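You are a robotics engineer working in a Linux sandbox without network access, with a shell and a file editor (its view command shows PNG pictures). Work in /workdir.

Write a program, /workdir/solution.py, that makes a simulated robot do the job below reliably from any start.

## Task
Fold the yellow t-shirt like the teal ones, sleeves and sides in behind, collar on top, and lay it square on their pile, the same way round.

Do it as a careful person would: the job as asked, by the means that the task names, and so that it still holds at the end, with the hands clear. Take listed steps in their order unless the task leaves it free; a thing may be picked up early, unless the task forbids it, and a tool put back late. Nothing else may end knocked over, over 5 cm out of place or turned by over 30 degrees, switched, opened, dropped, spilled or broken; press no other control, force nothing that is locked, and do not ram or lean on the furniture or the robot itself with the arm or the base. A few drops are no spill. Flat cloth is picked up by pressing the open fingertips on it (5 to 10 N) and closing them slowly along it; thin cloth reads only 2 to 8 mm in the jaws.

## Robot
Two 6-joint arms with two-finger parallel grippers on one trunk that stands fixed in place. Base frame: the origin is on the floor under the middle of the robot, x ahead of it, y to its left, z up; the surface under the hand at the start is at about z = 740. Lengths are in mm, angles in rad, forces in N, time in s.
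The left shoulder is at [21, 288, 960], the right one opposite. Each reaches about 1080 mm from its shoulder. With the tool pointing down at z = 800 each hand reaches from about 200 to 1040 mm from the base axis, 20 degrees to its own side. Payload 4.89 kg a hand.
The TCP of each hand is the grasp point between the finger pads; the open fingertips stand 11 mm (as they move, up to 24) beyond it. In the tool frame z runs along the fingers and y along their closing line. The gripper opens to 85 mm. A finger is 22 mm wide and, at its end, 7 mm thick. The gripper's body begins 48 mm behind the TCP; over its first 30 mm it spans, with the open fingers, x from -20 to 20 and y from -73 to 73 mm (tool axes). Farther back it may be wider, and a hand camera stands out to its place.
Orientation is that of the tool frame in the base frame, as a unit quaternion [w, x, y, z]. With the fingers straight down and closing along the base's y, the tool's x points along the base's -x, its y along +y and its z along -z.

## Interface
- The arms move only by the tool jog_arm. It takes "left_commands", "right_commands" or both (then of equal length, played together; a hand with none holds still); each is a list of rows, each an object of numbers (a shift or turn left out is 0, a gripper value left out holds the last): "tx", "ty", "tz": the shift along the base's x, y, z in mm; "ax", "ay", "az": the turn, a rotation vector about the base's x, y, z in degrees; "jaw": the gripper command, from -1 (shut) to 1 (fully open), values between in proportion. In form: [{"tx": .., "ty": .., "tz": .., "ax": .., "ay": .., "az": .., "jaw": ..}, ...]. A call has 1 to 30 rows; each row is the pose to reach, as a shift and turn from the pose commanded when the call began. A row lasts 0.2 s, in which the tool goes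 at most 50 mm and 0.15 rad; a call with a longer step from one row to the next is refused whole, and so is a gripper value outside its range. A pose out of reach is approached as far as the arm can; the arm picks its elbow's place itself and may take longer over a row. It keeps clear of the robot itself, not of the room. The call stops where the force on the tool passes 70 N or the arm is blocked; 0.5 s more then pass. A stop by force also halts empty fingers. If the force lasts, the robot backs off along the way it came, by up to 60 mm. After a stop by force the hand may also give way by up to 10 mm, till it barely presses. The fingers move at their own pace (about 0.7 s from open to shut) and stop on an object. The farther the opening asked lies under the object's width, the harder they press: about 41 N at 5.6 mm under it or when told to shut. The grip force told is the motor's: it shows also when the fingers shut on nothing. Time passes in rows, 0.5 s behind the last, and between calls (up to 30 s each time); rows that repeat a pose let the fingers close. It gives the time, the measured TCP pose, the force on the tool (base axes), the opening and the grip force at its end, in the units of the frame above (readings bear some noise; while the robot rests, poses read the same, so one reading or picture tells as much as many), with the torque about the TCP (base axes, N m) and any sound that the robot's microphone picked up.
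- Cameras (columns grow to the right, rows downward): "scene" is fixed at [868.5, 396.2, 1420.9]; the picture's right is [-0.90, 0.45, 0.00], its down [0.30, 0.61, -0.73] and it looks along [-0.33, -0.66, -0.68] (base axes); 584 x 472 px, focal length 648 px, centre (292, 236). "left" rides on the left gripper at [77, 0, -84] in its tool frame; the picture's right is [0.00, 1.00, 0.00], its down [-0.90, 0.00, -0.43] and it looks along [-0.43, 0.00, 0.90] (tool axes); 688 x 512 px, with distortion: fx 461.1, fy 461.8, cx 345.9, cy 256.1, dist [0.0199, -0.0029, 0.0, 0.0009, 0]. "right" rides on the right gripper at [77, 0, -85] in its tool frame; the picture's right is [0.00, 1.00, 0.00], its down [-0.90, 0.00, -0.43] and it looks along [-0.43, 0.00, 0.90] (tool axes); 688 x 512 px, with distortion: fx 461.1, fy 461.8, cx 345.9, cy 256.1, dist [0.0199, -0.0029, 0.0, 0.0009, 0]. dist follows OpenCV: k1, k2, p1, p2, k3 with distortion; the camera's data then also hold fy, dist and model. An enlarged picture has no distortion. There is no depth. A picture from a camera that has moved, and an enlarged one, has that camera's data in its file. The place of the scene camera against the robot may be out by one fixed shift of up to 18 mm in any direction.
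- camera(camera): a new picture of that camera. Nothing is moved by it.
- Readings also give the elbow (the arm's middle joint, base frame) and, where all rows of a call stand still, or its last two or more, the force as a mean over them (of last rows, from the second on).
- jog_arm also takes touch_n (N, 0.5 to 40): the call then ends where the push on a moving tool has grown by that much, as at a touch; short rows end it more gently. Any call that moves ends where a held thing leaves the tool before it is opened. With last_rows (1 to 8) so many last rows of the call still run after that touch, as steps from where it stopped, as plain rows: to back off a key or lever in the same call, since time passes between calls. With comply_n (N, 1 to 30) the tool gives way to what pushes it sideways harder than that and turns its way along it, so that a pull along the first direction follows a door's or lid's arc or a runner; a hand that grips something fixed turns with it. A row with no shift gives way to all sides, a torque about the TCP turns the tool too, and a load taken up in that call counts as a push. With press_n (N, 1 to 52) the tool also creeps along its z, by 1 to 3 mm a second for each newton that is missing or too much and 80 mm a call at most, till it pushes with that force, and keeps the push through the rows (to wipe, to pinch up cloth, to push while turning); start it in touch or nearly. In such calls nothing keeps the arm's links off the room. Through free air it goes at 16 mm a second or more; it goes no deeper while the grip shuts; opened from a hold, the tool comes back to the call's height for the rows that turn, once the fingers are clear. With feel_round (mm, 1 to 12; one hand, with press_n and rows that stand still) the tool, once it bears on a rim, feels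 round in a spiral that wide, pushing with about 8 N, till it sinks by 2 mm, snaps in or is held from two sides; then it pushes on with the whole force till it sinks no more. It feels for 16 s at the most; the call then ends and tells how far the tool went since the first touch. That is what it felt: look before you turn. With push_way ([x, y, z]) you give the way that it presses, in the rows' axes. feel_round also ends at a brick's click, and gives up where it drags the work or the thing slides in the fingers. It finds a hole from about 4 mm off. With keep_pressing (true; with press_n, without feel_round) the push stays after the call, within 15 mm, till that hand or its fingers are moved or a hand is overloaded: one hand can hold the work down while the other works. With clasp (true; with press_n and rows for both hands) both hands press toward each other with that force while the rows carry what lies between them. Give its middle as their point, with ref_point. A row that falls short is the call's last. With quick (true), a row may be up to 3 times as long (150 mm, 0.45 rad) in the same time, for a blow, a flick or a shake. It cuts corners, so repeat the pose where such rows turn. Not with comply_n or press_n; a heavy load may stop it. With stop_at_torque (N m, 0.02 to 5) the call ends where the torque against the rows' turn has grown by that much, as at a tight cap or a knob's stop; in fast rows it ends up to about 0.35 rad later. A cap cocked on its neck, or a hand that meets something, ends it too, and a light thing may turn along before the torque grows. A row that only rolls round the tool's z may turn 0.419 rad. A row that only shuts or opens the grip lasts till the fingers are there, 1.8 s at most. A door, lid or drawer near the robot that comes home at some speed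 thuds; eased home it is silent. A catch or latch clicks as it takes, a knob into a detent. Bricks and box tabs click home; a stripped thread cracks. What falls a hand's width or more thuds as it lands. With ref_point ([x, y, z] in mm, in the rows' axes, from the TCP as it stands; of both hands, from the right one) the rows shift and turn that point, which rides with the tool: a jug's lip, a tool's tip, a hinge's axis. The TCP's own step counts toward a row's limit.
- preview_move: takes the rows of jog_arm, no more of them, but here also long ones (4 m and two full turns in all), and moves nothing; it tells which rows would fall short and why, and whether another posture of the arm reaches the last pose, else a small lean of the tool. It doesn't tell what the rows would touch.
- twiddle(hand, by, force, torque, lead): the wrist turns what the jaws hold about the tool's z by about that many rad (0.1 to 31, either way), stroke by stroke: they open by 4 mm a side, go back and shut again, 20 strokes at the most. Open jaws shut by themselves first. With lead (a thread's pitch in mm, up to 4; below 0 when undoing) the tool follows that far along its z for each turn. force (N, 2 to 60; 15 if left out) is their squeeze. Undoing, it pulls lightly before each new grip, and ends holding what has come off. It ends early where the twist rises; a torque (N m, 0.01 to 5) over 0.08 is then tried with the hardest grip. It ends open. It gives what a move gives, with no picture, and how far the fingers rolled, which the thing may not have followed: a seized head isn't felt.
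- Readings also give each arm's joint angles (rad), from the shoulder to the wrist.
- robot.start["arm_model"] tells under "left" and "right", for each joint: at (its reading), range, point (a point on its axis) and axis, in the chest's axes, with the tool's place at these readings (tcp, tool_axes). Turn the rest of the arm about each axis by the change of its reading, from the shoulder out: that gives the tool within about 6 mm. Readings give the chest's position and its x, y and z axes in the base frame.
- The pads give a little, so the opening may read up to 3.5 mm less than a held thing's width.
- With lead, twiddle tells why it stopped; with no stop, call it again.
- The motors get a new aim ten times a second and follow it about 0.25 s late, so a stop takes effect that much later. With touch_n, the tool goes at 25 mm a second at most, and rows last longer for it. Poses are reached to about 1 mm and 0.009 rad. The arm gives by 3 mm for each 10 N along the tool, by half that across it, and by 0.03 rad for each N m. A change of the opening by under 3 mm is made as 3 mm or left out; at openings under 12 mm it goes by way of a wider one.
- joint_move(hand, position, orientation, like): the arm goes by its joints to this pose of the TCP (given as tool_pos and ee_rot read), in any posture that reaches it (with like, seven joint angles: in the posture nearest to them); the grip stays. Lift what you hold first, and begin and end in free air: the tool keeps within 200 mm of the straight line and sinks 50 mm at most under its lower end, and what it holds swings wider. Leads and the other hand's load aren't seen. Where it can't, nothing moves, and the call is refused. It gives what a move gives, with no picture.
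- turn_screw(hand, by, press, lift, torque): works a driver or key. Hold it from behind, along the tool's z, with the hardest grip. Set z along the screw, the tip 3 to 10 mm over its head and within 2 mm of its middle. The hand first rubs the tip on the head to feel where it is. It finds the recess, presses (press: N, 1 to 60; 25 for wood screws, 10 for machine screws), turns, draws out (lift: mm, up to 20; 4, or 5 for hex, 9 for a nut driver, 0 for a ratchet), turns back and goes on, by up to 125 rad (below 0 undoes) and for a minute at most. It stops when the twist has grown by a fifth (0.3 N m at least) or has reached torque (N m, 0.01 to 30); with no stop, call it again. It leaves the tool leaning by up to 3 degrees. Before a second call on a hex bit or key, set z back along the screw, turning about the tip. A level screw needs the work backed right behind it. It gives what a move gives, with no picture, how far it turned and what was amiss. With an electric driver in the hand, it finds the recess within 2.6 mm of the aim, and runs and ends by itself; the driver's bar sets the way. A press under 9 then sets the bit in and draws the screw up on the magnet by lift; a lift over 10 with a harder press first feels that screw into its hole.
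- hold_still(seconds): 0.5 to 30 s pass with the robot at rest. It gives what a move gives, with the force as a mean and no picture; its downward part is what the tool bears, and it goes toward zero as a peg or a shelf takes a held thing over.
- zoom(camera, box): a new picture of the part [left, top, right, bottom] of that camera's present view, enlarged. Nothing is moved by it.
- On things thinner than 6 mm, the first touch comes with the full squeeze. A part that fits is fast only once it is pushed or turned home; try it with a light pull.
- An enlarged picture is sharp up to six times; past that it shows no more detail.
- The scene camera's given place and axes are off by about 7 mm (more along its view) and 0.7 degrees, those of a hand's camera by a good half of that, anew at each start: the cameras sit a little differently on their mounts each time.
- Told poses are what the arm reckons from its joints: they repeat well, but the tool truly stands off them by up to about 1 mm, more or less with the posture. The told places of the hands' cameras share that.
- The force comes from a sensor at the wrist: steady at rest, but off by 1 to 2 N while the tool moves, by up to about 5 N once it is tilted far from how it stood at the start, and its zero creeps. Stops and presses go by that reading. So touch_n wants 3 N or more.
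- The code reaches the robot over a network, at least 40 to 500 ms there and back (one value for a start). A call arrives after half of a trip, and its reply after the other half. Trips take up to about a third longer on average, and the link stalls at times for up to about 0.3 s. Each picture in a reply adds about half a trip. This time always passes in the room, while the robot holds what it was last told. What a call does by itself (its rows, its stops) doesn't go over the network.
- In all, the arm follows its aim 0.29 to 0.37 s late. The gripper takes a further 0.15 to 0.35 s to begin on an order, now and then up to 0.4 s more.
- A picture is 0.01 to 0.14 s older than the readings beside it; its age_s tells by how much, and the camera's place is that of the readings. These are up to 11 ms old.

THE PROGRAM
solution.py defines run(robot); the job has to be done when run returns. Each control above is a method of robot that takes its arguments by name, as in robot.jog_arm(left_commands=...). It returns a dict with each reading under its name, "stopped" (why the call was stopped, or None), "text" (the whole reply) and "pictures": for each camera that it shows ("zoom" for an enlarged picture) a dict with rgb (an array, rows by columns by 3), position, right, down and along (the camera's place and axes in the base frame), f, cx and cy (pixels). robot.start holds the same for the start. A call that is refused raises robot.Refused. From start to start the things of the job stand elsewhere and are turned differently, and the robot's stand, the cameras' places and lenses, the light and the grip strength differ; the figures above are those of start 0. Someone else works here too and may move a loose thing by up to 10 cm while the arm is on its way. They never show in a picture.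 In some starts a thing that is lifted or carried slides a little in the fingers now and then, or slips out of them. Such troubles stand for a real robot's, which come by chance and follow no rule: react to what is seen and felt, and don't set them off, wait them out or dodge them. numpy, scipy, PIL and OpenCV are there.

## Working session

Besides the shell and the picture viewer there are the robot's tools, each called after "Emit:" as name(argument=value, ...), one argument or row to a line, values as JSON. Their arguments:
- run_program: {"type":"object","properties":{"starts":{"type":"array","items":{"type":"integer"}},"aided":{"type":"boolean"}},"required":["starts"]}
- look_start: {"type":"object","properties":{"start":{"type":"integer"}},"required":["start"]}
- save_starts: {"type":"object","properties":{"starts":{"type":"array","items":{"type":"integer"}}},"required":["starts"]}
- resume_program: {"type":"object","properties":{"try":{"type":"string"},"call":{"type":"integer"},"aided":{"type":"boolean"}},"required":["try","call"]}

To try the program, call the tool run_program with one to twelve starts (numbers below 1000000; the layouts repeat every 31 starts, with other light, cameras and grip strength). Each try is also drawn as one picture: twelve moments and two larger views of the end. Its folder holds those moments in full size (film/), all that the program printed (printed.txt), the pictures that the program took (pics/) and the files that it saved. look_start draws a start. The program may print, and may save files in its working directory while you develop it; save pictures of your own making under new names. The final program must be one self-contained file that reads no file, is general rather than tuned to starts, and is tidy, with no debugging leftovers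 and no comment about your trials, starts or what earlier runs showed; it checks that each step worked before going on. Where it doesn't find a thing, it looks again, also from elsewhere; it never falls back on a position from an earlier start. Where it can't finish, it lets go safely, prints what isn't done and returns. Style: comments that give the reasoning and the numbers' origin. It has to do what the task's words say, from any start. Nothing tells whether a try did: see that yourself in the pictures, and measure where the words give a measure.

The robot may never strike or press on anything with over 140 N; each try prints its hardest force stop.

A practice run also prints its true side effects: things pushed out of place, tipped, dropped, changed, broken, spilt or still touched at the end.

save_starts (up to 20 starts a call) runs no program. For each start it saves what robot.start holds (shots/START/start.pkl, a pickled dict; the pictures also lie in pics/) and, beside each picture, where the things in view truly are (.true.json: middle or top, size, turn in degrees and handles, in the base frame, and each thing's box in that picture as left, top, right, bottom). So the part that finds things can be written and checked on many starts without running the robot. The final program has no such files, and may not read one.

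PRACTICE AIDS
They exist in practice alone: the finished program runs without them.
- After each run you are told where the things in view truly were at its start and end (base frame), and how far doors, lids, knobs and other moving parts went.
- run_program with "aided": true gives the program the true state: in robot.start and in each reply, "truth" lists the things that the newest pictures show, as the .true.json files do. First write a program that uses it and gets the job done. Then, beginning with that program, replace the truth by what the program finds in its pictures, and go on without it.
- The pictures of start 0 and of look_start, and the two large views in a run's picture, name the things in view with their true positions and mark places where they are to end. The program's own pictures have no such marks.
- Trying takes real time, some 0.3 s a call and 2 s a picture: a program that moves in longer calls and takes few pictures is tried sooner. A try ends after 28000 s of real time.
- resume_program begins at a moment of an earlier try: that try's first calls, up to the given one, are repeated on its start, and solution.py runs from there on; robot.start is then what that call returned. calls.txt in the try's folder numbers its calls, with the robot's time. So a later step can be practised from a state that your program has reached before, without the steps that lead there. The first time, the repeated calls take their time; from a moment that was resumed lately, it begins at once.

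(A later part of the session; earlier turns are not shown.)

```bash
cd /workdir; cat src/c_vision.py
```

```text
# ---------------------------------------------------------------- pictures

def to_pixels(picture, points):
    ray = np.asarray(points, float) - picture["position"]
    depth = np.maximum(ray @ picture["along"], 1.0)
    x, y = (np.clip(ray @ picture[axis] / depth, -2, 2) for axis in ("right", "down"))
    k1, k2, p1, p2, k3 = picture.get("dist", np.zeros(5))
    r = x * x + y * y
    gain = 1 + r * (k1 + r * (k2 + r * k3))
    x, y = x * gain + 2 * p1 * x * y + p2 * (r + 2 * x * x), y * gain + p1 * (r + 2 * y * y) + 2 * p2 * x * y
    return np.stack([picture["cx"] + picture["f"] * x, picture["cy"] + picture.get("fy", picture["f"]) * y], -1)


def to_plane(picture, pixels, z):
    matrix = np.array([[picture["f"], 0, picture["cx"]], [0, picture.get("fy", picture["f"]), picture["cy"]],
                       [0, 0, 1]])
    flat = cv2.undistortPoints(np.asarray(pixels, float).reshape(-1, 1, 2), matrix,
                               np.asarray(picture.get("dist", np.zeros(5)), float))[:, 0]
    ray = np.outer(flat[:, 0], picture["right"]) + np.outer(flat[:, 1], picture["down"]) + picture["along"]
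    return (picture["position"] + ray * ((z - picture["position"][2]) / np.minimum(ray[:, 2:], -0.05)))[:, :2]


class View:
    """One picture, sorted by colour. Ratios of the channels do not change with shade, and
    taking them against the wood of the same picture takes out the camera's colour cast."""

    def __init__(self, picture):
        self.picture = picture
        rgb = cv2.GaussianBlur(picture["rgb"].astype(np.float32), (0, 0), 1.0)
        self.grey = picture["rgb"].astype(np.float32).mean(2)
        red, green, blue = np.log(rgb + 4).transpose(2, 0, 1)
        cool, pale = green - red, blue - green
        lit = rgb.max(2) > 25
        warm = (rgb.max(2) > 45) & (cool < -0.1) & (pale < -0.27) & (2 * cool - pale < 0.25)
        if warm.mean() > 0.03:
            cool, pale = cool - np.median(cool[warm]) - 0.27, pale - np.median(pale[warm]) - 0.47
        # As (cool, pale): wood (-0.27, -0.47), yellow (-0.24, -1.05), teal (0.7, -0.08),
        # the print's blue (0.4, 0.25), floor and robot about (-0.08, -0.08).
        self.yellow = lit & (2 * cool - pale > 0.2) & (pale < -0.62) & (cool < 0.1)
        self.wood = (rgb.max(2) > 40) & (np.abs(2 * cool - pale + 0.07) < 0.14) & (pale < -0.3)
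        self.teal = (cool > 0.25) & (pale < 0.4 * cool - 0.15)
        self.blue = lit & (cool > 0.15) & (pale > 0.4 * cool - 0.1)
        # Hidden from view: beyond the frame, and behind the dark fingers that reach in from below.
        dark = (rgb.max(2) < 110) & (pale > -0.3) & (cool < 0.1)
        dark[:len(dark) // 2] = False
        labels, _ = ndimage.label(dark)
        self.hidden = np.isin(labels, labels[-1][labels[-1] > 0])
        self.hidden[[0, -1]] = self.hidden[:, [0, -1]] = True

    def sample(self, image, points, z, outside=0.0):
        """The image's values where the given points, at height z, show."""
        points = np.asarray(points, float)
        pixels = to_pixels(self.picture, np.concatenate([points, np.full(points.shape[:-1] + (1,), z)], -1))
        return ndimage.map_coordinates(image.astype(np.float32), np.moveaxis(pixels[..., ::-1], -1, 0), order=1,
                                       cval=outside)

    def patch(self, mask, z):
        """The largest patch of a mask as an Outline at height z, or None."""
        mask = cv2.morphologyEx(mask.astype(np.uint8), cv2.MORPH_OPEN, np.ones((3, 3), np.uint8))
        mask = cv2.morphologyEx(mask, cv2.MORPH_CLOSE, np.ones((5, 5), np.uint8))
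        contours, _ = cv2.findContours(mask, cv2.RETR_EXTERNAL, cv2.CHAIN_APPROX_NONE)
        pixels = max(contours, key=cv2.contourArea, default=None)
        if pixels is None or cv2.contourArea(pixels) < 1200:
            return None
        pixels = pixels[:, 0]
        cut = ndimage.binary_dilation(self.hidden, iterations=5)[pixels[:, 1], pixels[:, 0]].sum() > 3
        return Outline(to_plane(self.picture, pixels, z), self, whole=not cut)

    def cloth(self, colour):
        """A shirt's colour together with its print, which may reach the outline."""
        labels, _ = ndimage.label(ndimage.binary_dilation(self.blue, iterations=3))
        mask = colour.copy()
        for label, box in enumerate(ndimage.find_objects(labels), 1):
            spot = labels[box] == label
            rim = ndimage.binary_dilation(spot, iterations=3) & ~spot
            if rim.any() and colour[box][rim].mean() > 0.3:
                mask[box] |= spot
        return mask

    def shirt(self, z=TABLE + 5):
        return self.patch(self.cloth(self.yellow), z)

    def pile(self):
        return self.patch(self.cloth(self.teal), PILE_EDGE)


class Outline:
    """A closed outline, anticlockwise, with a point every 2 mm."""
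    SPACING = 2.0

    def __init__(self, points, view, whole):
        if cv2.contourArea(points.astype(np.float32), oriented=True) < 0:
            points = points[::-1]
        points = ndimage.gaussian_filter1d(points, 1.0, axis=0, mode="wrap")
        ring = np.vstack([points, points[:1]])
        run = np.r_[0, np.cumsum(norm(np.diff(ring, axis=0)))]
        even = np.arange(0, run[-1], self.SPACING)
        self.points = np.c_[np.interp(even, run, ring[:, 0]), np.interp(even, run, ring[:, 1])]
        self.view, self.whole = view, whole
        moments = cv2.moments(self.points.astype(np.float32))
        self.area = moments["m00"]
        self.centre = np.array([moments["m10"], moments["m01"]]) / self.area

    def depth(self, point):
        """How far a point lies inside."""
        return cv2.pointPolygonTest(self.points.astype(np.float32), (float(point[0]), float(point[1])), True)

    def grip_near(self, point, radius=34.0):
        """The middle of the cloth that lies within radius of a point on the outline."""
        offsets = np.mgrid[-radius:radius:3, -radius:radius:3].reshape(2, -1).T
        return np.mean([point + step for step in offsets[norm(offsets) < radius] if self.depth(point + step) > 0], 0)

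    def onward(self, index, length):
        return self.points[(index + int(round(length / self.SPACING))) % len(self.points)]

    def corners(self, arm=26, least=50):
        """Indices where the outline turns left by least degrees or more, judged over arm mm."""
        index = np.arange(len(self.points))
        before, after = self.points - self.onward(index, -arm), self.onward(index, arm) - self.points
        turn = np.degrees(np.arctan2(before[:, 0] * after[:, 1] - before[:, 1] * after[:, 0], (before * after).sum(1)))
        peak = ndimage.maximum_filter1d(turn, int(arm / self.SPACING) * 2 + 1, mode="wrap")
        return index[(turn == peak) & (turn > least)]


class Frame:
    """Axes on a shirt: along from the middle of its hem toward its collar, across to the left of that."""

    def __init__(self, origin, heading):
        self.origin, self.heading = np.asarray(origin, float), float(heading)
        self.axes = np.array([unit(heading), unit(heading + 90)])

    def point(self, along, across):
        return self.origin + np.stack(np.broadcast_arrays(along, across), -1) @ self.axes

    def local(self, points):
        return (points - self.origin) @ self.axes.T

    def edge(self, outline, side, along, reach=4.0):
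        """How far the outline reaches out to one side (1 or -1) at each distance along; nan off its ends."""
        local = self.local(outline.points)
        near = np.abs(local[:, 0] - np.reshape(along, (-1, 1))) < reach
        return np.where(near.any(1), np.where(near, side * local[:, 1], -np.inf).max(1), np.nan)

    def ends(self, outline, across=0.0, reach=70.0):
        """Where the outline begins and ends along a lane that reaches to both sides of across."""
        local = self.local(outline.points)
        along = local[np.abs(local[:, 1] - across) < reach, 0]
        return (along.min(), along.max()) if len(along) else (np.nan, np.nan)

    def widths(self, outline, along):
        return self.edge(outline, 1, along) + self.edge(outline, -1, along)

    def centred(self, outline, along):
        """This frame, moved onto the line midway between the outline's sides."""
        slope, offset = np.polyfit(along, (self.edge(outline, 1, along) - self.edge(outline, -1, along)) / 2, 1)
        return Frame(self.point(0, offset), self.heading + np.degrees(np.arctan(slope)))


def find_hem(shirt, laid=None):
    """The frame and the two corners of the hem, if it lies open: a nearly straight edge as long as
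    the shirt is wide, with a seam along it and the body going off squarely from both of its ends.
    If the shirt was just laid down by its hem, at the point laid, that counts in place of the seam."""
    found, count = [], len(shirt.points)
    for i, j in itertools.permutations(shirt.corners(arm=30, least=35), 2):
        a, b = shirt.points[i], shirt.points[j]
        edge = shirt.points[(i + np.arange((j - i) % count)) % count]
        width = norm(b - a)
        if not WIDTH - 65 < width < WIDTH + 25 or len(edge) * shirt.SPACING > 1.25 * width:
            continue
        frame = Frame((a + b) / 2, bearing(b - a) + 90)
        bow = np.abs(frame.local(edge)[:, 0]).max()
        sides = np.array([frame.edge(shirt, side, [60, 110, 160]) for side in (1, -1)])
        if np.isnan(sides).any():
            continue
        # The seam is a line about 14 mm in, 10 to 20 % darker than the cloth, that keeps its distance from the edge.
        inward = edge[8:-8, None] + np.arange(6, 41, 2)[:, None] * frame.axes[0]
        shade = np.log(shirt.view.sample(shirt.view.grey, inward, TABLE + 4, 1) + 1)
        seam = -np.median(shade - np.median(shade, 1, keepdims=True), 0)[:9].min()
        flaw = bow + np.abs(sides.sum(0) - WIDTH).mean() / 2 + abs(width - WIDTH) / 3 + np.abs(np.diff(sides, axis=0)).mean() / 6
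        known = laid is not None and norm(frame.origin - laid) < 60
        found.append((flaw - 600 * (0.07 if known else np.clip(seam - 0.05, 0, 0.07)), frame, a, b))
        note("hem?", a.round(), b.round(), dict(bow=bow, width=width, seam=seam, flaw=flaw), sides.round().tolist())  # DEV
    return cheapest(found)[1:] if found and cheapest(found)[0] < 33 else None


def print_area(shirt, frame, along, z):
    """How much of the print (about 3000 square mm of blue on the chest) shows between two distances along."""
    grid = np.meshgrid(np.arange(*along, 4), np.arange(-80, 80, 4))
    return 16 * shirt.view.sample(shirt.view.blue, frame.point(*grid), z).sum()


def face_up(shirt, hem):
    return print_area(shirt, hem, (170, 310), TABLE + 4) > 1200


def body_frame(shirt, hem, tolerance):
    """The frame midway between the side seams, if the shirt lies flat: full width from the hem to the
    armpits, full length (but for a hem that is turned up), and both shoulders out."""
    along = np.arange(30, 191, 10)
    widths = hem.widths(shirt, along)
    note("body", hem.widths(shirt, along).round(), hem.ends(shirt), shirt.area)  # DEV
    if not (np.all(np.abs(widths - WIDTH) < 20 + tolerance) and widths.mean() > WIDTH - tolerance
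            and np.ptp(hem.ends(shirt)) > LENGTH - 25 - tolerance):
        return None
    frame = hem.centred(shirt, along)
    sleeves = [frame.edge(shirt, side, 310, reach=70)[0] for side in (1, -1)]
    note("sleeves", sleeves)  # DEV
    return frame if np.min(sleeves) > WIDTH / 2 + 20 - tolerance else None


class Pile:
    """The top teal shirt: its size, and a frame from the middle of its folded end toward its collar."""

    def __init__(self, outline):
        centre, size, turn = cv2.minAreaRect(outline.points.astype(np.float32))
        heading = turn + 90 * (size[1] > size[0])
        self.length, self.width, self.centre = max(size), min(size), np.array(centre)
        along, across = np.meshgrid(np.arange(-100, 101, 5), np.arange(-70, 71, 5))
        blue = outline.view.sample(outline.view.blue, Frame(centre, heading).point(along, across), PILE_EDGE)
        # The print is on the half away from the collar.
        heading += 180 * ((blue * along).sum() > 0)
        self.frame = Frame(self.centre - self.length / 2 * unit(heading), wrap(heading))

    def beyond(self, points):
        """How far points lie beyond the pile's ends and beyond its sides."""
        return np.abs(self.frame.local(points) - [self.length / 2, 0]) - [self.length / 2, self.width / 2]

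    def covers(self, point, margin):
        return norm(np.maximum(self.beyond(point), 0)) < margin

    def faults(self, shirt):
        """What keeps a shirt that lies on the pile from being neat. The task allows 25 mm in size and
        at the edges and 15 mm sticking out; a few mm less here leaves room for the camera's error."""
        near, far = self.frame.ends(shirt, reach=150)
        sides = np.array([self.frame.edge(shirt, side, np.linspace(near + 20, far - 45, 12)) for side in (1, -1)])
        usual, most = np.median(sides, 1), sides.max(1)
        # The rounded sides of the teal shirts reach about 5 mm beyond the outline that they show.
        length, width = self.length + 10, self.width + 10
        offsets = np.r_[near + 5, far + 5 - length, usual - width / 2, most - width / 2]
        teal = shirt.view.patch(shirt.view.teal, PILE_EDGE - 10)
        found = {
            "its size differs from the pile's": max(abs(far - near - length), abs(usual.sum() - width), most.sum() - width) > 21,
            "its edges are off the pile's": np.abs(offsets).max() > 20 or teal and min(map(shirt.depth, teal.points)) < -35,
            "something sticks out": np.abs(sides - usual[:, None]).max() > 14,
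            "its front is not on top, the way round of the pile": print_area(shirt, self.frame, (0, 110), PILE_TOP + 20) < 1800,
        }
        note("RESULT", np.round([near, far]), sides.round().tolist(), offsets.round(), "size", round(far - near - length), round(usual.sum() - width), round(most.sum() - width), "print", print_area(shirt, self.frame, (0, 110), PILE_TOP + 20), "teal", teal and min(map(shirt.depth, teal.points)))  # DEV
        return [fault for fault, present in found.items() if present]


class TableMap:
    """Where the table top is bare (or bears only the shirt), on a 10 mm grid."""
    X, Y = np.arange(100.0, 1300, 10), np.arange(-1100.0, 1100, 10)

    def __init__(self, views):
        grid = np.stack(np.meshgrid(self.X, self.Y, indexing="ij"), -1)
        # Seen from beside the table, its legs pass for top as well; so the views vote.
        seen = [view.sample(~ndimage.binary_dilation(view.hidden, iterations=8), grid, TABLE) > 0.5 for view in views]
        bare = [view.sample(view.wood | view.cloth(view.yellow), grid, TABLE) > 0.5 for view in views]
        free = np.sum(np.logical_and(seen, bare), 0) > 0.7 * np.sum(seen, 0)
        free = ndimage.binary_closing(free, np.ones((3, 3)), iterations=2)
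        labels, _ = ndimage.label(ndimage.binary_opening(free, iterations=2))
        self.free = labels == 1 + np.argmax(np.bincount(labels.ravel(), minlength=2)[1:])
        self.margins = 10 * (ndimage.distance_transform_edt(self.free) - ndimage.distance_transform_edt(~self.free))

    def margin(self, points):
        """How far points lie inside the free top."""
        cells = (np.asarray(points) - [self.X[0], self.Y[0]]) / 10
        return ndimage.map_coordinates(self.margins, np.moveaxis(cells, -1, 0), order=1, cval=-200.0) - 5

    def outdated(self, view):
        """Whether the pile shows where the table was bare: someone has moved it."""
        clear = np.stack(np.meshgrid(self.X, self.Y, indexing="ij"), -1)[self.margins > 25]
        return view.sample(view.teal, clear, PILE_EDGE).sum() > 15
```

```bash
cd /workdir; cat src/d_plan.py
```

```text
# ---------------------------------------------------------------- paths with cloth
# A track is one hand's way: a point, a height, a turn and a liked lean for each stop.
# A two-handed carry is a list of stations [x, y, z, line, span, trail]: the middle between the
# fingertips, the bearing from the right hand to the left (90 is side by side), their distance,
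# and how far the fingers should lean toward the left of that line.

SIDE = {"left": 1.0, "right": -1.0}
UPRIGHT = np.zeros(2)


def station(middle, z, line, span, trail=0.0):
    return np.r_[middle[:2], z, 90.0 + wrap(line - 90.0), span, trail]


def between(left, right, z=TABLE):
    return station((left + right) / 2, z, bearing(left - right), norm((left - right)[:2]))


def hand_point(place, hand):
    return place[:2] + SIDE[hand] * place[4] / 2 * unit(place[3])


def hem_station(frame, turn=-90, span=HEM_SPAN):
    """The pinches on a hem. With the usual turn, the right hand has the corner left of the heading."""
    return station(frame.point(INSET, 0), TABLE, frame.heading + turn, span)


def square_to(line, slack=0):
    """Yaws at which the jaws close at right angles to a line, and up to slack degrees off that, each
    with a cost: cloth that was pinched askew is laid down twisted."""
    thirds = range(-3, 4) if slack else [0]
    return [(line + slack * k / 3 + turn, 10 * k * k) for k in thirds for turn in (0, 180)]


def arc(start, end, way, height, count):
    """The track that turns a point of the cloth over like a page and lets go at a height. It is lower than
    a half circle, so that it does not drag the rest. Coming down, the fingers lean back along the cloth
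    (the bearing way), so that the pinched bit is laid down and not left standing."""
    radius = norm(end - start) / 2
    return [(start + (1 - np.cos(t)) / 2 * (end - start), TABLE + 0.82 * radius * np.sin(t) + height * t / np.pi,
             0, 42 * max(-np.cos(t), 0) ** 0.5 * unit(way)) for t in np.linspace(0, np.pi, count)]


def side_move(frame, side, along, across, half):
    """The start and end of a point that is mirrored in a fold at half from the shirt's middle."""
    return frame.point(along, side * across), frame.point(along, side * (2 * half - across))


def lay_from(raised, drop, end, way, lean=0.0):
    """Stations that bring cloth, hanging drop mm long, into line while it is clear of the pile, and
    lay it down at 45 degrees along the bearing way, to finish at the station end."""
    hang = station(end[:2] - (drop + 60) * unit(way), raised[2], *end[3:5])
    trail = -lean * unit(way) @ unit(end[3] + 90)
    slope = [(drop * k, drop * k * 0.88 + 3 * (1 - k), trail * max(0, 0.7 - k)) for k in (1, 0.8, 0.6, 0.4, 0.2)]
    return list(np.linspace(raised, hang, 2 + int(abs(hang[3] - raised[3]) / 30))) + [
        station(end[:2] - back * unit(way), TABLE + height, *end[3:5], tilt)
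        for back, height, tilt in [(drop + 50, drop + 20, 0)] + slope + [(25, 26, trail), (0, 14, trail)]]


def hang_and_lay(pinch, drop, end, way, lean=0.0):
    """Stations that lift cloth till it hangs, spread it (from the third station to the fourth) and lay it down."""
    rise = pinch + [0, 0, 0.45 * drop, 0, 0, 0]
    raised = station(0.7 * pinch[:2] + 0.3 * (end[:2] - (drop + 60) * unit(way)), TABLE + drop + 70,
                     0.75 * pinch[3] + 0.25 * end[3], pinch[4])
    return [pinch, rise, raised] + lay_from(np.r_[raised[:4], end[4], 0], drop, end, way, lean)


def strain(hand, points):
    """A quick guess at how awkward points on the table are: a hand stands upright from
    400 to 860 mm from its arm's base."""
    distance = norm(points - BASE[hand][:2])
    return np.maximum(distance - 860, 0) ** 2 / 200 + np.maximum(400 - distance, 0) ** 2 / 200


class Sites:
    """Candidate places for the shirt on the table: the middle of its hem and the bearing of its collar."""

    def __init__(self, table, headings):
        x, y, heading = np.meshgrid(np.arange(300, 1001, 20), np.arange(-700, 601, 20), headings)
        self.table, self.hem, self.heading = table, np.c_[x.ravel(), y.ravel()].astype(float), heading.ravel()

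    def point(self, along, across):
        up = unit(self.heading)
        return self.hem + (along * up + across * left_of(up)).T

    def crowding(self, outline, wanted):
        """Cost of an outline (one half of it, as along and across) coming nearer than wanted to anything."""
        rim = np.concatenate([np.linspace(a, b, 4) for a, b in zip(outline, outline[1:])])
        margin = np.min([self.table.margin(self.point(s, sign * v)) for s, v in rim for sign in (1, 0, -1)], 0)
        return np.maximum(wanted - margin, 0) ** 2 / 20 + 25 * np.maximum(-margin, 0)

    def best(self, cost, count, apart):
        """The cheapest places that differ from each other (a degree counts 3 mm), each as its cost and its frame."""
        picks = []
        for _ in range(count):
            k = cost.argmin()
            picks.append((cost[k], Frame(self.hem[k], self.heading[k])))
            cost = np.where(norm(self.hem - self.hem[k]) + 3 * np.abs(self.heading - self.heading[k]) > apart, cost, np.inf)
        return picks


class Planner:
    """Plans for the hands with cloth, and the places on the table to carry them out."""

    def __init__(self, space, table):
        self.space, self.table = space, table
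        self.benches = self.choose_benches()

    def yaw_options(self, hand, track, yaws):
        """The cost and the stops of a track that begins with a pinch, for the two best of its yaws."""
        options = []
        for yaw, askew in yaws:
            yaw = near_yaw(hand, track[0][0], yaw)
            stops = [stop(hand, point, z, yaw + turn, k == 0, liked) for k, (point, z, turn, liked) in enumerate(track)]
            poses = np.concatenate(stops)
            costs = 0.4 * norm(poses[:, 6:]) + 5 * np.maximum(15 - self.space.arm(hand, poses)[2], 0)
            costs = np.minimum.reduceat(costs, np.cumsum([0] + [len(s) for s in stops[:-1]]))
            options.append((askew + costs[0] + costs.sum(), askew, stops))
        options.sort(key=lambda option: option[0])
        # The runner-up has the camera on the other side, which may be what leaves room for the other hand.
        other = next(o for o in options if abs(wrap(o[2][0][0, 3] - options[0][2][0][0, 3])) > 90)
        return [options[0][1:], other[1:]]

    def tracks(self, tracks, yaws=None, begin=None):
        """Postures for hands that start with a pinch at one of the yaws, or in the poses begin.
        A hand without a track is parked."""
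        options = {hand: [(0, [fixed(PARK[hand])] * max(map(len, tracks.values())))] for hand in HANDS}
        for hand, track in tracks.items():
            # Cloth that is to come down at the pile is let go above it.
            track = track[:1] + [(point, max(z, PILE_TOP + 20) if self.space.pile.covers(point, 35) else z, *rest)
                                 for point, z, *rest in track[1:]]
            if begin is None:
                options[hand] = self.yaw_options(hand, track, yaws)
            else:
                options[hand] = [(0, [fixed(begin[hand])] + [stop(hand, point, z, begin[hand][3] + turn, False, liked)
                                                             for point, z, turn, liked in track[1:]])]
        plans = []
        for (left_cost, left), (right_cost, right) in itertools.product(*options.values()):
            cost, room, paths = self.space.postures(left, right)
            plans.append(Plan(cost + left_cost + right_cost, room, {hand: paths[hand] for hand in tracks}))
        return cheapest(plans)

    def carry(self, stations, yaws=None, begin=None):
        """The hands turn with their line, so that the cloth is not wrung."""
        return self.tracks({hand: [(hand_point(s, hand), s[2], s[3] - stations[0][3], s[5] * unit(s[3] + 90))
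                                   for s in stations] for hand in HANDS}, yaws, begin)

    def fold(self, moves, way, height, slack, count=9):
        """Turn one point over, or two together; each move is a start and an end."""
        plans = []
        for hands in itertools.permutations(HANDS, len(moves)):
            tracks = {hand: arc(start, end, way, height, count) for hand, (start, end) in zip(hands, moves)}
            if len(moves) == 1 or abs(wrap(bearing(tracks["left"][0][0] - tracks["right"][0][0]) - 90)) < 130:
                plans.append(self.tracks(tracks, square_to(way + 90, slack)))
        return cheapest(plans)

    def stacking(self, frame, length, width):
        """Lift the packet by its fold, which lies at the origin of frame, and lay it on the pile, collar end
        first. The hands leave in the direction of its collar and arrive from that of the pile's, so it turns over."""
        pile, inset, span = self.space.pile, P.get("below", 16), width - 2 * P.get("inside", 22)
        drop = length - inset

        def over_pile(back, height, trail=0.0):
            along = (pile.length - length) / 2 + inset + back + P.get("shift", 3)
            return station(pile.frame.point(along, 0), PILE_TOP + height, pile.frame.heading + 90, span, -trail)

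        def over_packet(along, height, trail=0.0):
            return station(frame.point(inset + along, 0), TABLE + height, frame.heading - 90, span, trail)

        # Leaning toward the collar, the lower finger gets under the rounded fold and takes all its layers.
        tilt, trail = P.get("tilt", 20), P.get("trail", 30)
        lift = [over_packet(0, 17, tilt), over_packet(0.15 * drop, 0.45 * drop, tilt / 2),
                over_packet(P.get("peel", 0.25) * drop, drop + 5)]
        carry = np.linspace(lift[-1], over_pile(drop + 28, drop + 15), 4)[1:]
        carry[:2, 2] = PILE_TOP + drop + 25
        lay = [over_pile(drop - 5, drop - 25), over_pile(0.6 * drop, 0.62 * drop, trail / 2),
               over_pile(0.25 * drop, 0.3 * drop + 12, trail), over_pile(0, P.get("h3", 22), trail)]
        return self.carry([*lift, *carry, *lay], square_to(lift[0][3]))

    def fetch(self, point, z):
        """With one hand, lift the shirt clear by a point and trail it out slantwise across the bench."""
        plans, bench = [], self.benches[0][1]
        for hand in HANDS:
            start, end = bench.point(360, SIDE[hand] * 170), bench.point(20, -SIDE[hand] * 120)
            track = [(point, z), (point, z + 220), ((point + start) / 2, TABLE + 540), (start, TABLE + 500),
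                     ((start + end) / 2, TABLE + 230), (end, TABLE + 18)]
            plans.append(self.tracks({hand: [(*place, 0, UPRIGHT) for place in track]}, square_to(arm_bearing(hand, point), 75)))
        return cheapest(plans)

    def folding_effort(self, frame):
        """What it costs the arms to fold a shirt that lies in this frame and to bring it to the pile."""
        plans = [self.fold([side_move(frame, side, 24, 140, 88), side_move(frame, side, 315, 215, 93)],
                           frame.heading + 90 * side, 20, 60, 5) for side in (1, -1)]
        plans.append(self.fold([(frame.point(INSET, v), frame.point(LENGTH - 40, v)) for v in (65, -65)],
                               frame.heading + 180, 26, 30, 5))
        plans.append(self.stacking(Frame(frame.point(LENGTH - 220, 0), frame.heading), 220, 175))
        note("effort", frame.origin, frame.heading, [(round(p.cost), round(p.room)) for p in plans])  # DEV
        return sum(plan.cost for plan in plans)

    def choose_benches(self):
        """A few good places to lay the shirt for folding, each as its cost and its frame. It is to lie face down
        with the collar toward the robot: turning it over then brings the collar to the far side, as on the pile."""
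        sites = Sites(self.table, np.arange(90, 271, 10))
        cost = sites.crowding([(0, 0), (0, 160), (250, 165), (LENGTH - 30, 170), (LENGTH + 10, 70), (LENGTH + 10, 0)], 45)
        cost += sites.crowding([(260, 215), (330, 240), (385, 175)], 30)
        for hand in HANDS:
            cost += strain(hand, sites.point(INSET, -SIDE[hand] * HEM_SPAN / 2))
            cost += strain(hand, sites.point(LENGTH - 40, -SIDE[hand] * 65))
        for side in (1, -1):
            corner, cuff = sites.point(24, side * 140), sites.point(315, side * 215)
            cost += np.minimum(strain("left", corner) + strain("right", cuff), strain("left", cuff) + strain("right", corner))
        rated = []
        for guess, frame in sites.best(cost + 0.6 * np.abs(sites.heading - 180), 12, 80):
            if not rated or guess < cheapest(rated)[0] + 20:
                rated.append((guess + 0.5 * self.folding_effort(frame), frame))
        note("benches", *[(round(c), f.origin, f.heading) for c, f in sorted(rated, key=lambda entry: entry[0])[:4]])  # DEV
        return sorted(rated, key=lambda entry: entry[0])[:4]

    def benching(self, pinch, span):
        """The plan, the end station and the way of the best laying by the hem on one of the benches."""
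        options = []
        for cost, bench in self.benches:
            end, way = hem_station(bench, span=span), bench.heading + 180
            if not options or cost < cheapest(options)[0]:
                plan = self.carry(hang_and_lay(pinch, HEM_DROP, end, way, P.get("laytrail", 20)), square_to(pinch[3], 30))
                options.append((cost + 0.5 * plan.cost, plan, end, way))
        return cheapest(options)[1:]

    def swap_ends(self, pinch, span, drop, by_hem):
        """Where to lay the shirt so that its hem runs toward the robot and either hand can take either corner,
        which leaves free which side is down afterward. Gives a few costs, end stations and ways of laying."""
        sites = Sites(self.table, np.r_[np.arange(-140, -39, 10), np.arange(40, 141, 10)])
        cost = sites.crowding([(-15, 0), (-15, 160), (150, 160)], 45)
        cost += sites.crowding([(150, 160), (drop - 40, 165), (drop + 30, CUFF_SPAN / 2), (drop + 30, 0)], 15)
        cost += sum(strain(hand, sites.point(INSET, side * HEM_SPAN / 2)) for hand in HANDS for side in (1, -1))
        bisector = np.mean([np.degrees(np.arctan2(*(sites.hem - BASE[hand][:2]).T[::-1])) for hand in HANDS], 0)
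        cost += (np.abs(wrap(sites.heading - bisector)) - 90) ** 2 / 20
        first, last = (drop + 50, INSET) if by_hem else (-40, drop + 10)
        ends = []
        for turn in (90, -90):
            line = 90 + wrap(sites.heading + turn - 90)
            extra = np.maximum(np.abs(line - 90) - 110, 0) * 20 + np.abs(line - pinch[3]) * 0.05
            for hand, along in itertools.product(HANDS, (first, last)):
                extra += 0.3 * strain(hand, sites.point(along, SIDE[hand] * np.sign(turn) * span / 2))
            for guess, frame in sites.best(cost + extra, 8, 55):
                for grip in (hem_station(frame, 90), hem_station(frame, -90)):
                    guess += self.carry([grip], square_to(grip[3])).cost
                ends.append((guess, station(frame.point(last, 0), TABLE, frame.heading + turn, span), frame.heading + 180 * by_hem))
        return sorted(ends, key=lambda entry: entry[0])[:4]

    def swap(self, pinch, span, drop, by_hem):
        """The plan, the end station and the way of the best such laying."""
        options = []
        for guess, end, way in self.swap_ends(pinch, span, drop, by_hem):
            plan = self.carry(hang_and_lay(pinch, drop, end, way), square_to(pinch[3], 30 if by_hem else 75))
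            options.append((guess + 0.3 * plan.cost, plan, end, way))
        return cheapest(options)[1:]
```

```bash
cd /workdir; cat src/e_job.py
```

```text
# ---------------------------------------------------------------- the job

class Job:
    STEPS = 48  # seven do the job; the rest are for doing things again

    def __init__(self, robot):
        self.robot, self.space = robot, Space()
        self.arms = Arms(robot, self.space)
        self.planner = None
        self.spot = None      # where the shirt is to be looked for
        self.folding = None   # its frame, once it has lain flat
        self.line = None      # the station where it was last let go, while it is being opened
        self.laid = None      # the point where its hem was last let go, while it is being spread
        self.lays = self.folds = self.misses = 0

    @property
    def pile(self):
        return self.space.pile

    # ------------------------------------------------------------ looking

    def shot(self, camera):
        return View(self.robot.camera(camera=camera)["pictures"][camera])

    def viewpoint(self, point, yaw=None, height=580.0, hands=HANDS):
        """The hand and pose that show a point from most nearly above, the other arm parked."""
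        options = []
        for hand in hands:
            yaws = [arm_bearing(hand, point)] if yaw is None else [near_yaw(hand, point, yaw + turn) for turn in (0, -20, 20)]
            poses, costs = [], []
            for (k, heading), rise, slant in itertools.product(enumerate(yaws), (0, -40, -80), range(-8, 41, 6)):
                # The camera sits 77 mm to the side of the fingers and 108 mm behind their tips,
                # and looks 25.5 degrees across them. The point is put 5 degrees over the
                # picture's middle, away from the fingers.
                pose = np.r_[0, 0, 0, heading, (slant + 5 - 25.5) * unit(heading)]
                camera = at(point - (height + rise) * np.tan(np.radians(slant)) * unit(heading), TABLE + height + rise)
                pose[:3] = camera - rotation(pose).apply([77, 0, -108])
                poses.append(pose)
                costs.append(abs(slant) - 0.15 * rise + 6 * (k > 0) + norm(point - BASE[hand][:2]) / 100)
            poses = np.array(poses)
            room = self.space.pair(*(poses if h == hand else PARK[h][None] for h in HANDS)).ravel()
            costs = np.array(costs) + 5 * np.maximum(10 - room, 0)
            options.append((costs.min(), hand, poses[costs.argmin()]))
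        return cheapest(options)[1:]

    def look(self, point, yaw=None, height=580.0):
        hand, pose = self.viewpoint(point, yaw, height)
        self.arms.travel({hand: pose}, opening=85)
        return self.shot(hand)

    def survey(self):
        """Map the table from four pairs of places, which together show all that is in reach."""
        views = []
        for x, y in ((420, 380), (760, 420), (720, 160), (400, 160)):
            self.arms.travel({hand: self.viewpoint(np.array([x, SIDE[hand] * y]), 0, hands=[hand])[1]
                              for hand in HANDS}, opening=85)
            views += [self.shot(hand) for hand in HANDS]
        piles = [outline for outline in (view.pile() for view in views) if outline]
        shirts = [outline for outline in (view.shirt() for view in views) if outline]
        if not shirts or not (piles or self.pile):
            raise Setback("the yellow shirt or the teal pile is not in view")
        if piles and not (self.pile and self.ground(shirts[0].centre, 100) > TABLE):
            self.space.pile = Pile(max(piles, key=lambda outline: (outline.whole, outline.area)))
        self.spot = max(shirts, key=lambda outline: (outline.whole, outline.area)).centre
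        self.planner = Planner(self.space, TableMap(views))

    def find_pile(self):
        """Measure the pile from close above; again, if it is not where it was."""
        for _ in range(3):
            outline = self.look(self.pile.centre, height=500).pile()
            if outline is None:
                break
            before, self.space.pile = self.pile, Pile(outline)
            note("pile", self.pile.centre, self.pile.frame.heading, self.pile.length, self.pile.width)  # DEV
            if norm(self.pile.centre - before.centre) < 40:
                return
        self.planner = None
        raise Setback("the pile is not where it was")

    def ground(self, point, margin=15):
        return PILE_TOP if self.pile.covers(point, margin) else TABLE

    def off_pile(self, point, shirt):
        """The point, moved toward the shirt's middle if the open fingers would come down on the pile's edge."""
        inward = (shirt.centre - point) / norm(shirt.centre - point)
        return next((near for near in point + np.outer(range(0, 41, 4), inward) if not self.pile.covers(near, 34)), point)

    def find_shirt(self):
        """The shirt's outline. While it is being folded, the picture is lined up with it."""
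        for _ in range(2):
            if self.ground(self.spot) > TABLE:
                view = self.look(self.spot, height=480)
                shirt = view.shirt(PILE_TOP + 12)
            else:
                view = self.look(self.spot, self.folding and self.folding.heading + 180)
                shirt = view.shirt()
            if shirt is None or self.planner.table.outdated(view):
                self.planner = None
                raise Setback("the table is not as it was")
            moved, self.spot = norm(shirt.centre - self.spot), shirt.centre
            if moved < (90 if shirt.whole else 30):
                break
        note("shirt", shirt.centre.round(), round(shirt.area), shirt.whole)  # DEV
        return shirt

    # ------------------------------------------------------------ handling cloth

    def pinch(self, plan, gap=30.0):
        """Press the open fingertips on the cloth where a plan begins and close them along it.
        After a miss they take a wider bite and press harder."""
        note("plan", round(plan.cost), round(plan.room), {h: [np.round(p[k]).astype(int).tolist() for k in (0, -1)] for h, p in plan.paths.items()})  # DEV
        if plan.room < LEAST_ROOM:
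            raise Setback("the arms have no room for the next step")
        gap, force = gap + 9 * min(self.misses, 3), 10 if self.misses else 7
        self.arms.travel({hand: path[0] + 45 * LIFT for hand, path in plan.paths.items()}, opening=gap)
        self.arms.follow({hand: [path[0] + 7 * LIFT] for hand, path in plan.paths.items()}, step=25, touch_n=10)
        rows = [jog_row(np.zeros(3), np.zeros(3), gap * share) for share in (1, 1, 0.5, 0)]
        self.arms.jog(press_n=force, push_way=[0, 0, -1], **{hand + "_commands": rows for hand in plan.paths})
        # Less than 1.3 mm is one layer at the very tips, which does not bear the shirt.
        if not all(1.3 < self.arms.width(hand) < 15 for hand in plan.paths):
            self.misses += 1
            raise Setback("a pinch took no cloth")
        self.misses = 0

    def release(self, hands):
        """Open just enough to free the cloth without pushing it about."""
        self.arms.set_jaws({hand: min(self.arms.width(hand) + 20, 85) for hand in hands})
        self.arms.withdraw(hands)

    def carry(self, paths, step, first=1):
        """Follow paths with the pinched cloth and let go at their end. Tells whether the grips held."""
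        self.arms.follow({hand: path[first:] for hand, path in paths.items()}, step)
        held = all(map(self.arms.holds, paths))
        self.release(paths)
        note("held", held)  # DEV
        return held

    def let_go(self):
        """Lower what the hands still hold, and free them."""
        poses = {hand: self.arms.pose(hand) for hand in HANDS if self.arms.width(hand) < 15}
        if poses:
            with contextlib.suppress(Setback):
                self.arms.follow({hand: [pose - max(pose[2] - LOW_TRAVEL, 0) * LIFT] for hand, pose in poses.items()}, step=25)
            with contextlib.suppress(Setback):
                self.release(poses)

    def stretch(self):
        """Draw the hands apart till the cloth is taut (4 N), and give their station, eased off a little."""
        def present():
            left, right = (self.arms.pose(hand) for hand in HANDS)
            return between(left[:2], right[:2], left[2])

        line, span = present()[3:5]
        steps = np.arange(1, max(3, 1 + int((CUFF_SPAN + 100 - span) / 30)))
        self.arms.jog(touch_n=4, **{hand + "_commands": [
            jog_row(at(SIDE[hand] * 15 * k * unit(line), 0), np.zeros(3), None) for k in steps] for hand in HANDS})
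        note("stretch", span, present()[4])  # DEV
        return present() - [0, 0, 0, 0, 32, 0]

    # ------------------------------------------------------------ from a heap to a flat shirt

    def fetch(self, shirt):
        """Bring a shirt that two hands cannot open where it lies to the bench, hanging loose."""
        note("FETCH")  # DEV
        point, self.line = shirt.centre, None
        if self.ground(point) > TABLE:
            point = point + 50 * self.pile.frame.axes[0]
        if shirt.depth(point) < 15:
            point = shirt.grip_near(shirt.points[norm(shirt.points - point).argmin()])
        plan = self.planner.fetch(point, self.ground(point, 34) + 5)
        self.pinch(plan)
        self.spot = self.planner.benches[0][1].point(LENGTH / 2, 0)
        self.carry(plan.paths, 45)

    def open_by_ends(self, shirt):
        """Hang the shirt by two far ends and lay it out. The cuffs are the pair that leaves the hem open.
        If the last pair did not, what hung lowest then is a cuff or a hem corner: it is taken next, with
        the point farthest from it. From any pair, that leads to the cuffs within three rounds."""
        apart = norm(shirt.points[:, None] - shirt.points)
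        first = apart.max(1).argmax() if self.line is None else np.abs(
            (shirt.points - self.line[:2]) @ unit(self.line[3] + 90)).argmax()
        grips = [self.off_pile(shirt.grip_near(shirt.points[k], 28 + 8 * self.misses), shirt)
                 for k in (first, apart[first].argmax())]
        note("OPEN", grips)  # DEV
        pinches = [pinch for pinch in (between(*grips), between(*grips[::-1])) if abs(pinch[3] - 90) < 115]
        if pinches[0][4] < 140 or self.misses > 2 or max(map(self.ground, grips)) > TABLE:
            return self.fetch(shirt)
        plan, end, way = min((self.planner.swap(pinch, CUFF_SPAN, CUFF_DROP, False) for pinch in pinches),
                             key=lambda option: option[0].cost)
        if plan.room < LEAST_ROOM:
            return self.fetch(shirt)
        self.pinch(plan)
        self.spot, self.line, self.laid = end[:2] - 150 * unit(way), None, None
        # The stretch is a plain shift, so it is made with a lean that has room at both of its ends.
        shifts = [{hand: [np.r_[path[k][:4], path[lean][4:]] for k in (2, 3)] for hand, path in plan.paths.items()}
                  for lean in (3, 2)]
        shift = max(shifts, key=lambda paths: min(self.space.along(paths), 10))
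        self.arms.follow({hand: [path[1], shift[hand][0]] for hand, path in plan.paths.items()})
        paths = {hand: path[3:] for hand, path in plan.paths.items()}
        if all(map(self.arms.holds, HANDS)):
            raised = self.stretch()
            end[4] = min(raised[4], CUFF_SPAN + 25)
            paths = self.planner.carry([raised] + lay_from(raised, CUFF_DROP, end, way), begin=self.arms.poses()).paths
            if P.get("dropopen"): self.arms.set_jaws({P.pop("dropopen"): 40})  # DEV
        if self.carry(paths, 45):
            self.line = end

    def spread(self, shirt, hem, first, second):
        """Hang the shirt by its hem and lay it on the bench. For it to land face down, the right hand needs
        the corner left of the heading if it lies face down now, else the other. Where the arms would
        have to cross for that, it is first laid where they need not."""
        inset = INSET + 4 * self.misses
        grips = [self.off_pile(corner + inset * (hem.axes[0] + side * hem.axes[1]), shirt)
                 for corner, side in ((first, -1), (second, 1))]
        if not face_up(shirt, hem):
            grips.reverse()
        pinch = between(*grips)
        # The hem gives, and lies smoother for a light pull.
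        span = pinch[4] + max(WIDTH + 6 - norm(second - first), 0)
        note("SPREAD", pinch.round(), "face up", face_up(shirt, hem))  # DEV
        plan, end, way = self.planner.benching(pinch, span)
        if plan.room < LEAST_ROOM:
            note("swap", plan.room)  # DEV
            plan, end, way = self.planner.swap(between(*grips[::-1]), span, HEM_DROP, True)
        if plan.room < LEAST_ROOM or self.misses > 2:
            return self.open_by_ends(shirt)
        self.pinch(plan)
        self.spot, self.line = end[:2] - (LENGTH / 2 - INSET) * unit(way), None
        self.lays += 1
        if P.get("drophem"):  # DEV
            self.arms.follow({h: p[1:4] for h, p in plan.paths.items()}); self.arms.set_jaws({P.pop("drophem"): 40}); return self.carry(plan.paths, 45, 4)  # DEV
        self.laid = end[:2] if self.carry(plan.paths, 45) else None

    # ------------------------------------------------------------ from a flat shirt to the pile

    def turn_over(self, moves, way, height, slack, gap=30.0):
        plan = self.planner.fold(moves, way, height, slack)
        self.pinch(plan, gap)
        self.carry(plan.paths, 30)

    def side_moves(self, shirt, side):
        """The moves that turn in what is still out of one side: its hem corner, its cuff or both."""
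        frame, moves = self.folding, []

        def move(point, half):
            return side_move(frame, side, *frame.local(self.off_pile(point, shirt)) * [1, side], half)

        # The folded shirt spreads by about 10 mm when it is lifted, so the strip is made narrower than the pile.
        half = P.get("half", 88)
        hem, _ = frame.ends(shirt, side * 110, 20)
        corner = frame.edge(shirt, side, max(hem, 0) + 35, 10)[0]
        if corner > half + 25:
            moves.append(move(frame.point(max(hem, 0) + 24, side * (corner - 16 - 3 * self.misses)), P.get("hhalf", 86)))
        local = frame.local(shirt.points) * [1, side]
        tip = np.where(local[:, 0] > 220, local[:, 1], 0).argmax()
        if local[tip, 1] > half + 25:
            # The pinch and the bend take up about 10 mm of the sleeve's length.
            moves.append(move(shirt.grip_near(shirt.points[tip], 42 + 6 * self.misses), half + 5))
        return moves

    def halve(self, strip):
        """Turn the hem up so that the fold comes 220 mm below the collar's top; it grows to the pile's
        229 mm when it is hung by that fold. The pinch and the bend take up 12 mm."""
        frame = self.folding
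        landing = 2 * (frame.ends(strip)[1] - P.get("folded", 220)) - 12
        moves = []
        for side in (1, -1):
            across = side * (frame.edge(strip, side, frame.ends(strip)[0] + 35)[0] - 22)
            along = frame.ends(strip, across, 8)[0] + INSET + 3 * self.misses
            moves.append((frame.point(along, across), frame.point(landing - along, across)))
        self.turn_over(moves, frame.heading + 180, 26, 30, gap=36)

    def stack(self, packet):
        frame = self.folding
        fold = max(frame.ends(packet, across, 10)[0] for across in (65, -65))
        self.find_pile()
        plan = self.planner.stacking(Frame(frame.point(fold, 0), frame.heading), frame.ends(packet)[1] - fold,
                                     frame.widths(packet, fold + 30)[0])
        self.pinch(plan, P.get("sgap", 44))
        self.spot, self.folding = self.pile.centre, None
        # In one go and briskly: while it hangs, the sides slowly swing open.
        self.carry(plan.paths, [49, 49] + [P.get("sstep", 49)] * 3 + [P.get("lstep", 49)] * 4)

    def fold(self, shirt):
        """Do the fold that the outline calls for. Tells whether it called for one."""
        frame = self.folding
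        begin, top = frame.ends(shirt)
        self.folds += 1
        if self.folds > 9 or not top - begin > 150:
            return False
        whole = top - begin > LENGTH - 50
        # A hem corner that is bunched ends up inside, so the strip is judged from above it.
        along = np.linspace(begin + (100 if whole else 25), top - 65, 13)
        note("FOLD", np.round([begin, top]), [frame.edge(shirt, side, along).round().tolist() for side in (1, -1)])  # DEV
        for side in (1, -1):
            moves = self.side_moves(shirt, side) if whole else []
            if moves:
                self.turn_over(moves, frame.heading + 90 * side, 20, 60)
                return True
        # Both sides are in. Only a strip or packet near the pile's size can end up neat.
        if not np.all(np.abs(frame.widths(shirt, along) - 175) < 30):
            return False
        self.folding = frame.centred(shirt, along)
        if whole:
            self.halve(shirt)
        elif abs(top - begin - 222) < 28:
            self.stack(shirt)
        else:
            return False
        return True

    # ------------------------------------------------------------ the whole

    def advance(self, shirt):
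        """Do the step that the shirt's present state calls for."""
        if self.folding and self.fold(shirt):
            return
        hem = self.folding is None and find_hem(shirt, self.laid)
        # The cameras' scale is good to about 2 %, so a shirt that will not lie any wider is taken as it is.
        body = hem and not face_up(shirt, hem[0]) and body_frame(shirt, hem[0], min(4 + 5 * self.lays, 24))
        self.folding = None
        if body and any(norm(body.origin - bench.origin) + 3 * abs(wrap(body.heading - bench.heading)) < 90
                        for _, bench in self.planner.benches):
            note("frame", body.origin, body.heading)  # DEV
            self.folding, self.laid, self.folds, self.lays = body, None, 0, 0
            self.fold(shirt)
        elif hem:
            self.spread(shirt, *hem)
        else:
            self.open_by_ends(shirt)

    def run(self):
        """Work till the shirt lies neatly on the pile, and give what is not done."""
        undone = ["the shirt is not on the pile"]
        for step in range(P.get("steps", self.STEPS)):
            try:
                if self.planner is None:
                    self.survey()
                shirt = self.find_shirt()
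                if self.ground(shirt.centre) > TABLE:
                    undone = self.pile.faults(shirt)
                    note("FAULTS", undone, self.robot.camera(camera="scene").get("truth"))  # DEV
                    if P.pop("redo", 0): undone = ["test"]  # DEV
                    elif P.get("once"): break  # DEV
                    # Taking it off again is only worth it with enough steps left to fold it anew.
                    if not undone or step > self.STEPS - 16:
                        break
                    undone = ["the shirt is not on the pile"]
                    self.fetch(shirt)
                else:
                    self.advance(shirt)
            except (Setback, self.robot.Refused) as setback:
                print("Setback:", setback)
                note("SETBACK", setback)  # DEV
                self.let_go()
        return undone
```

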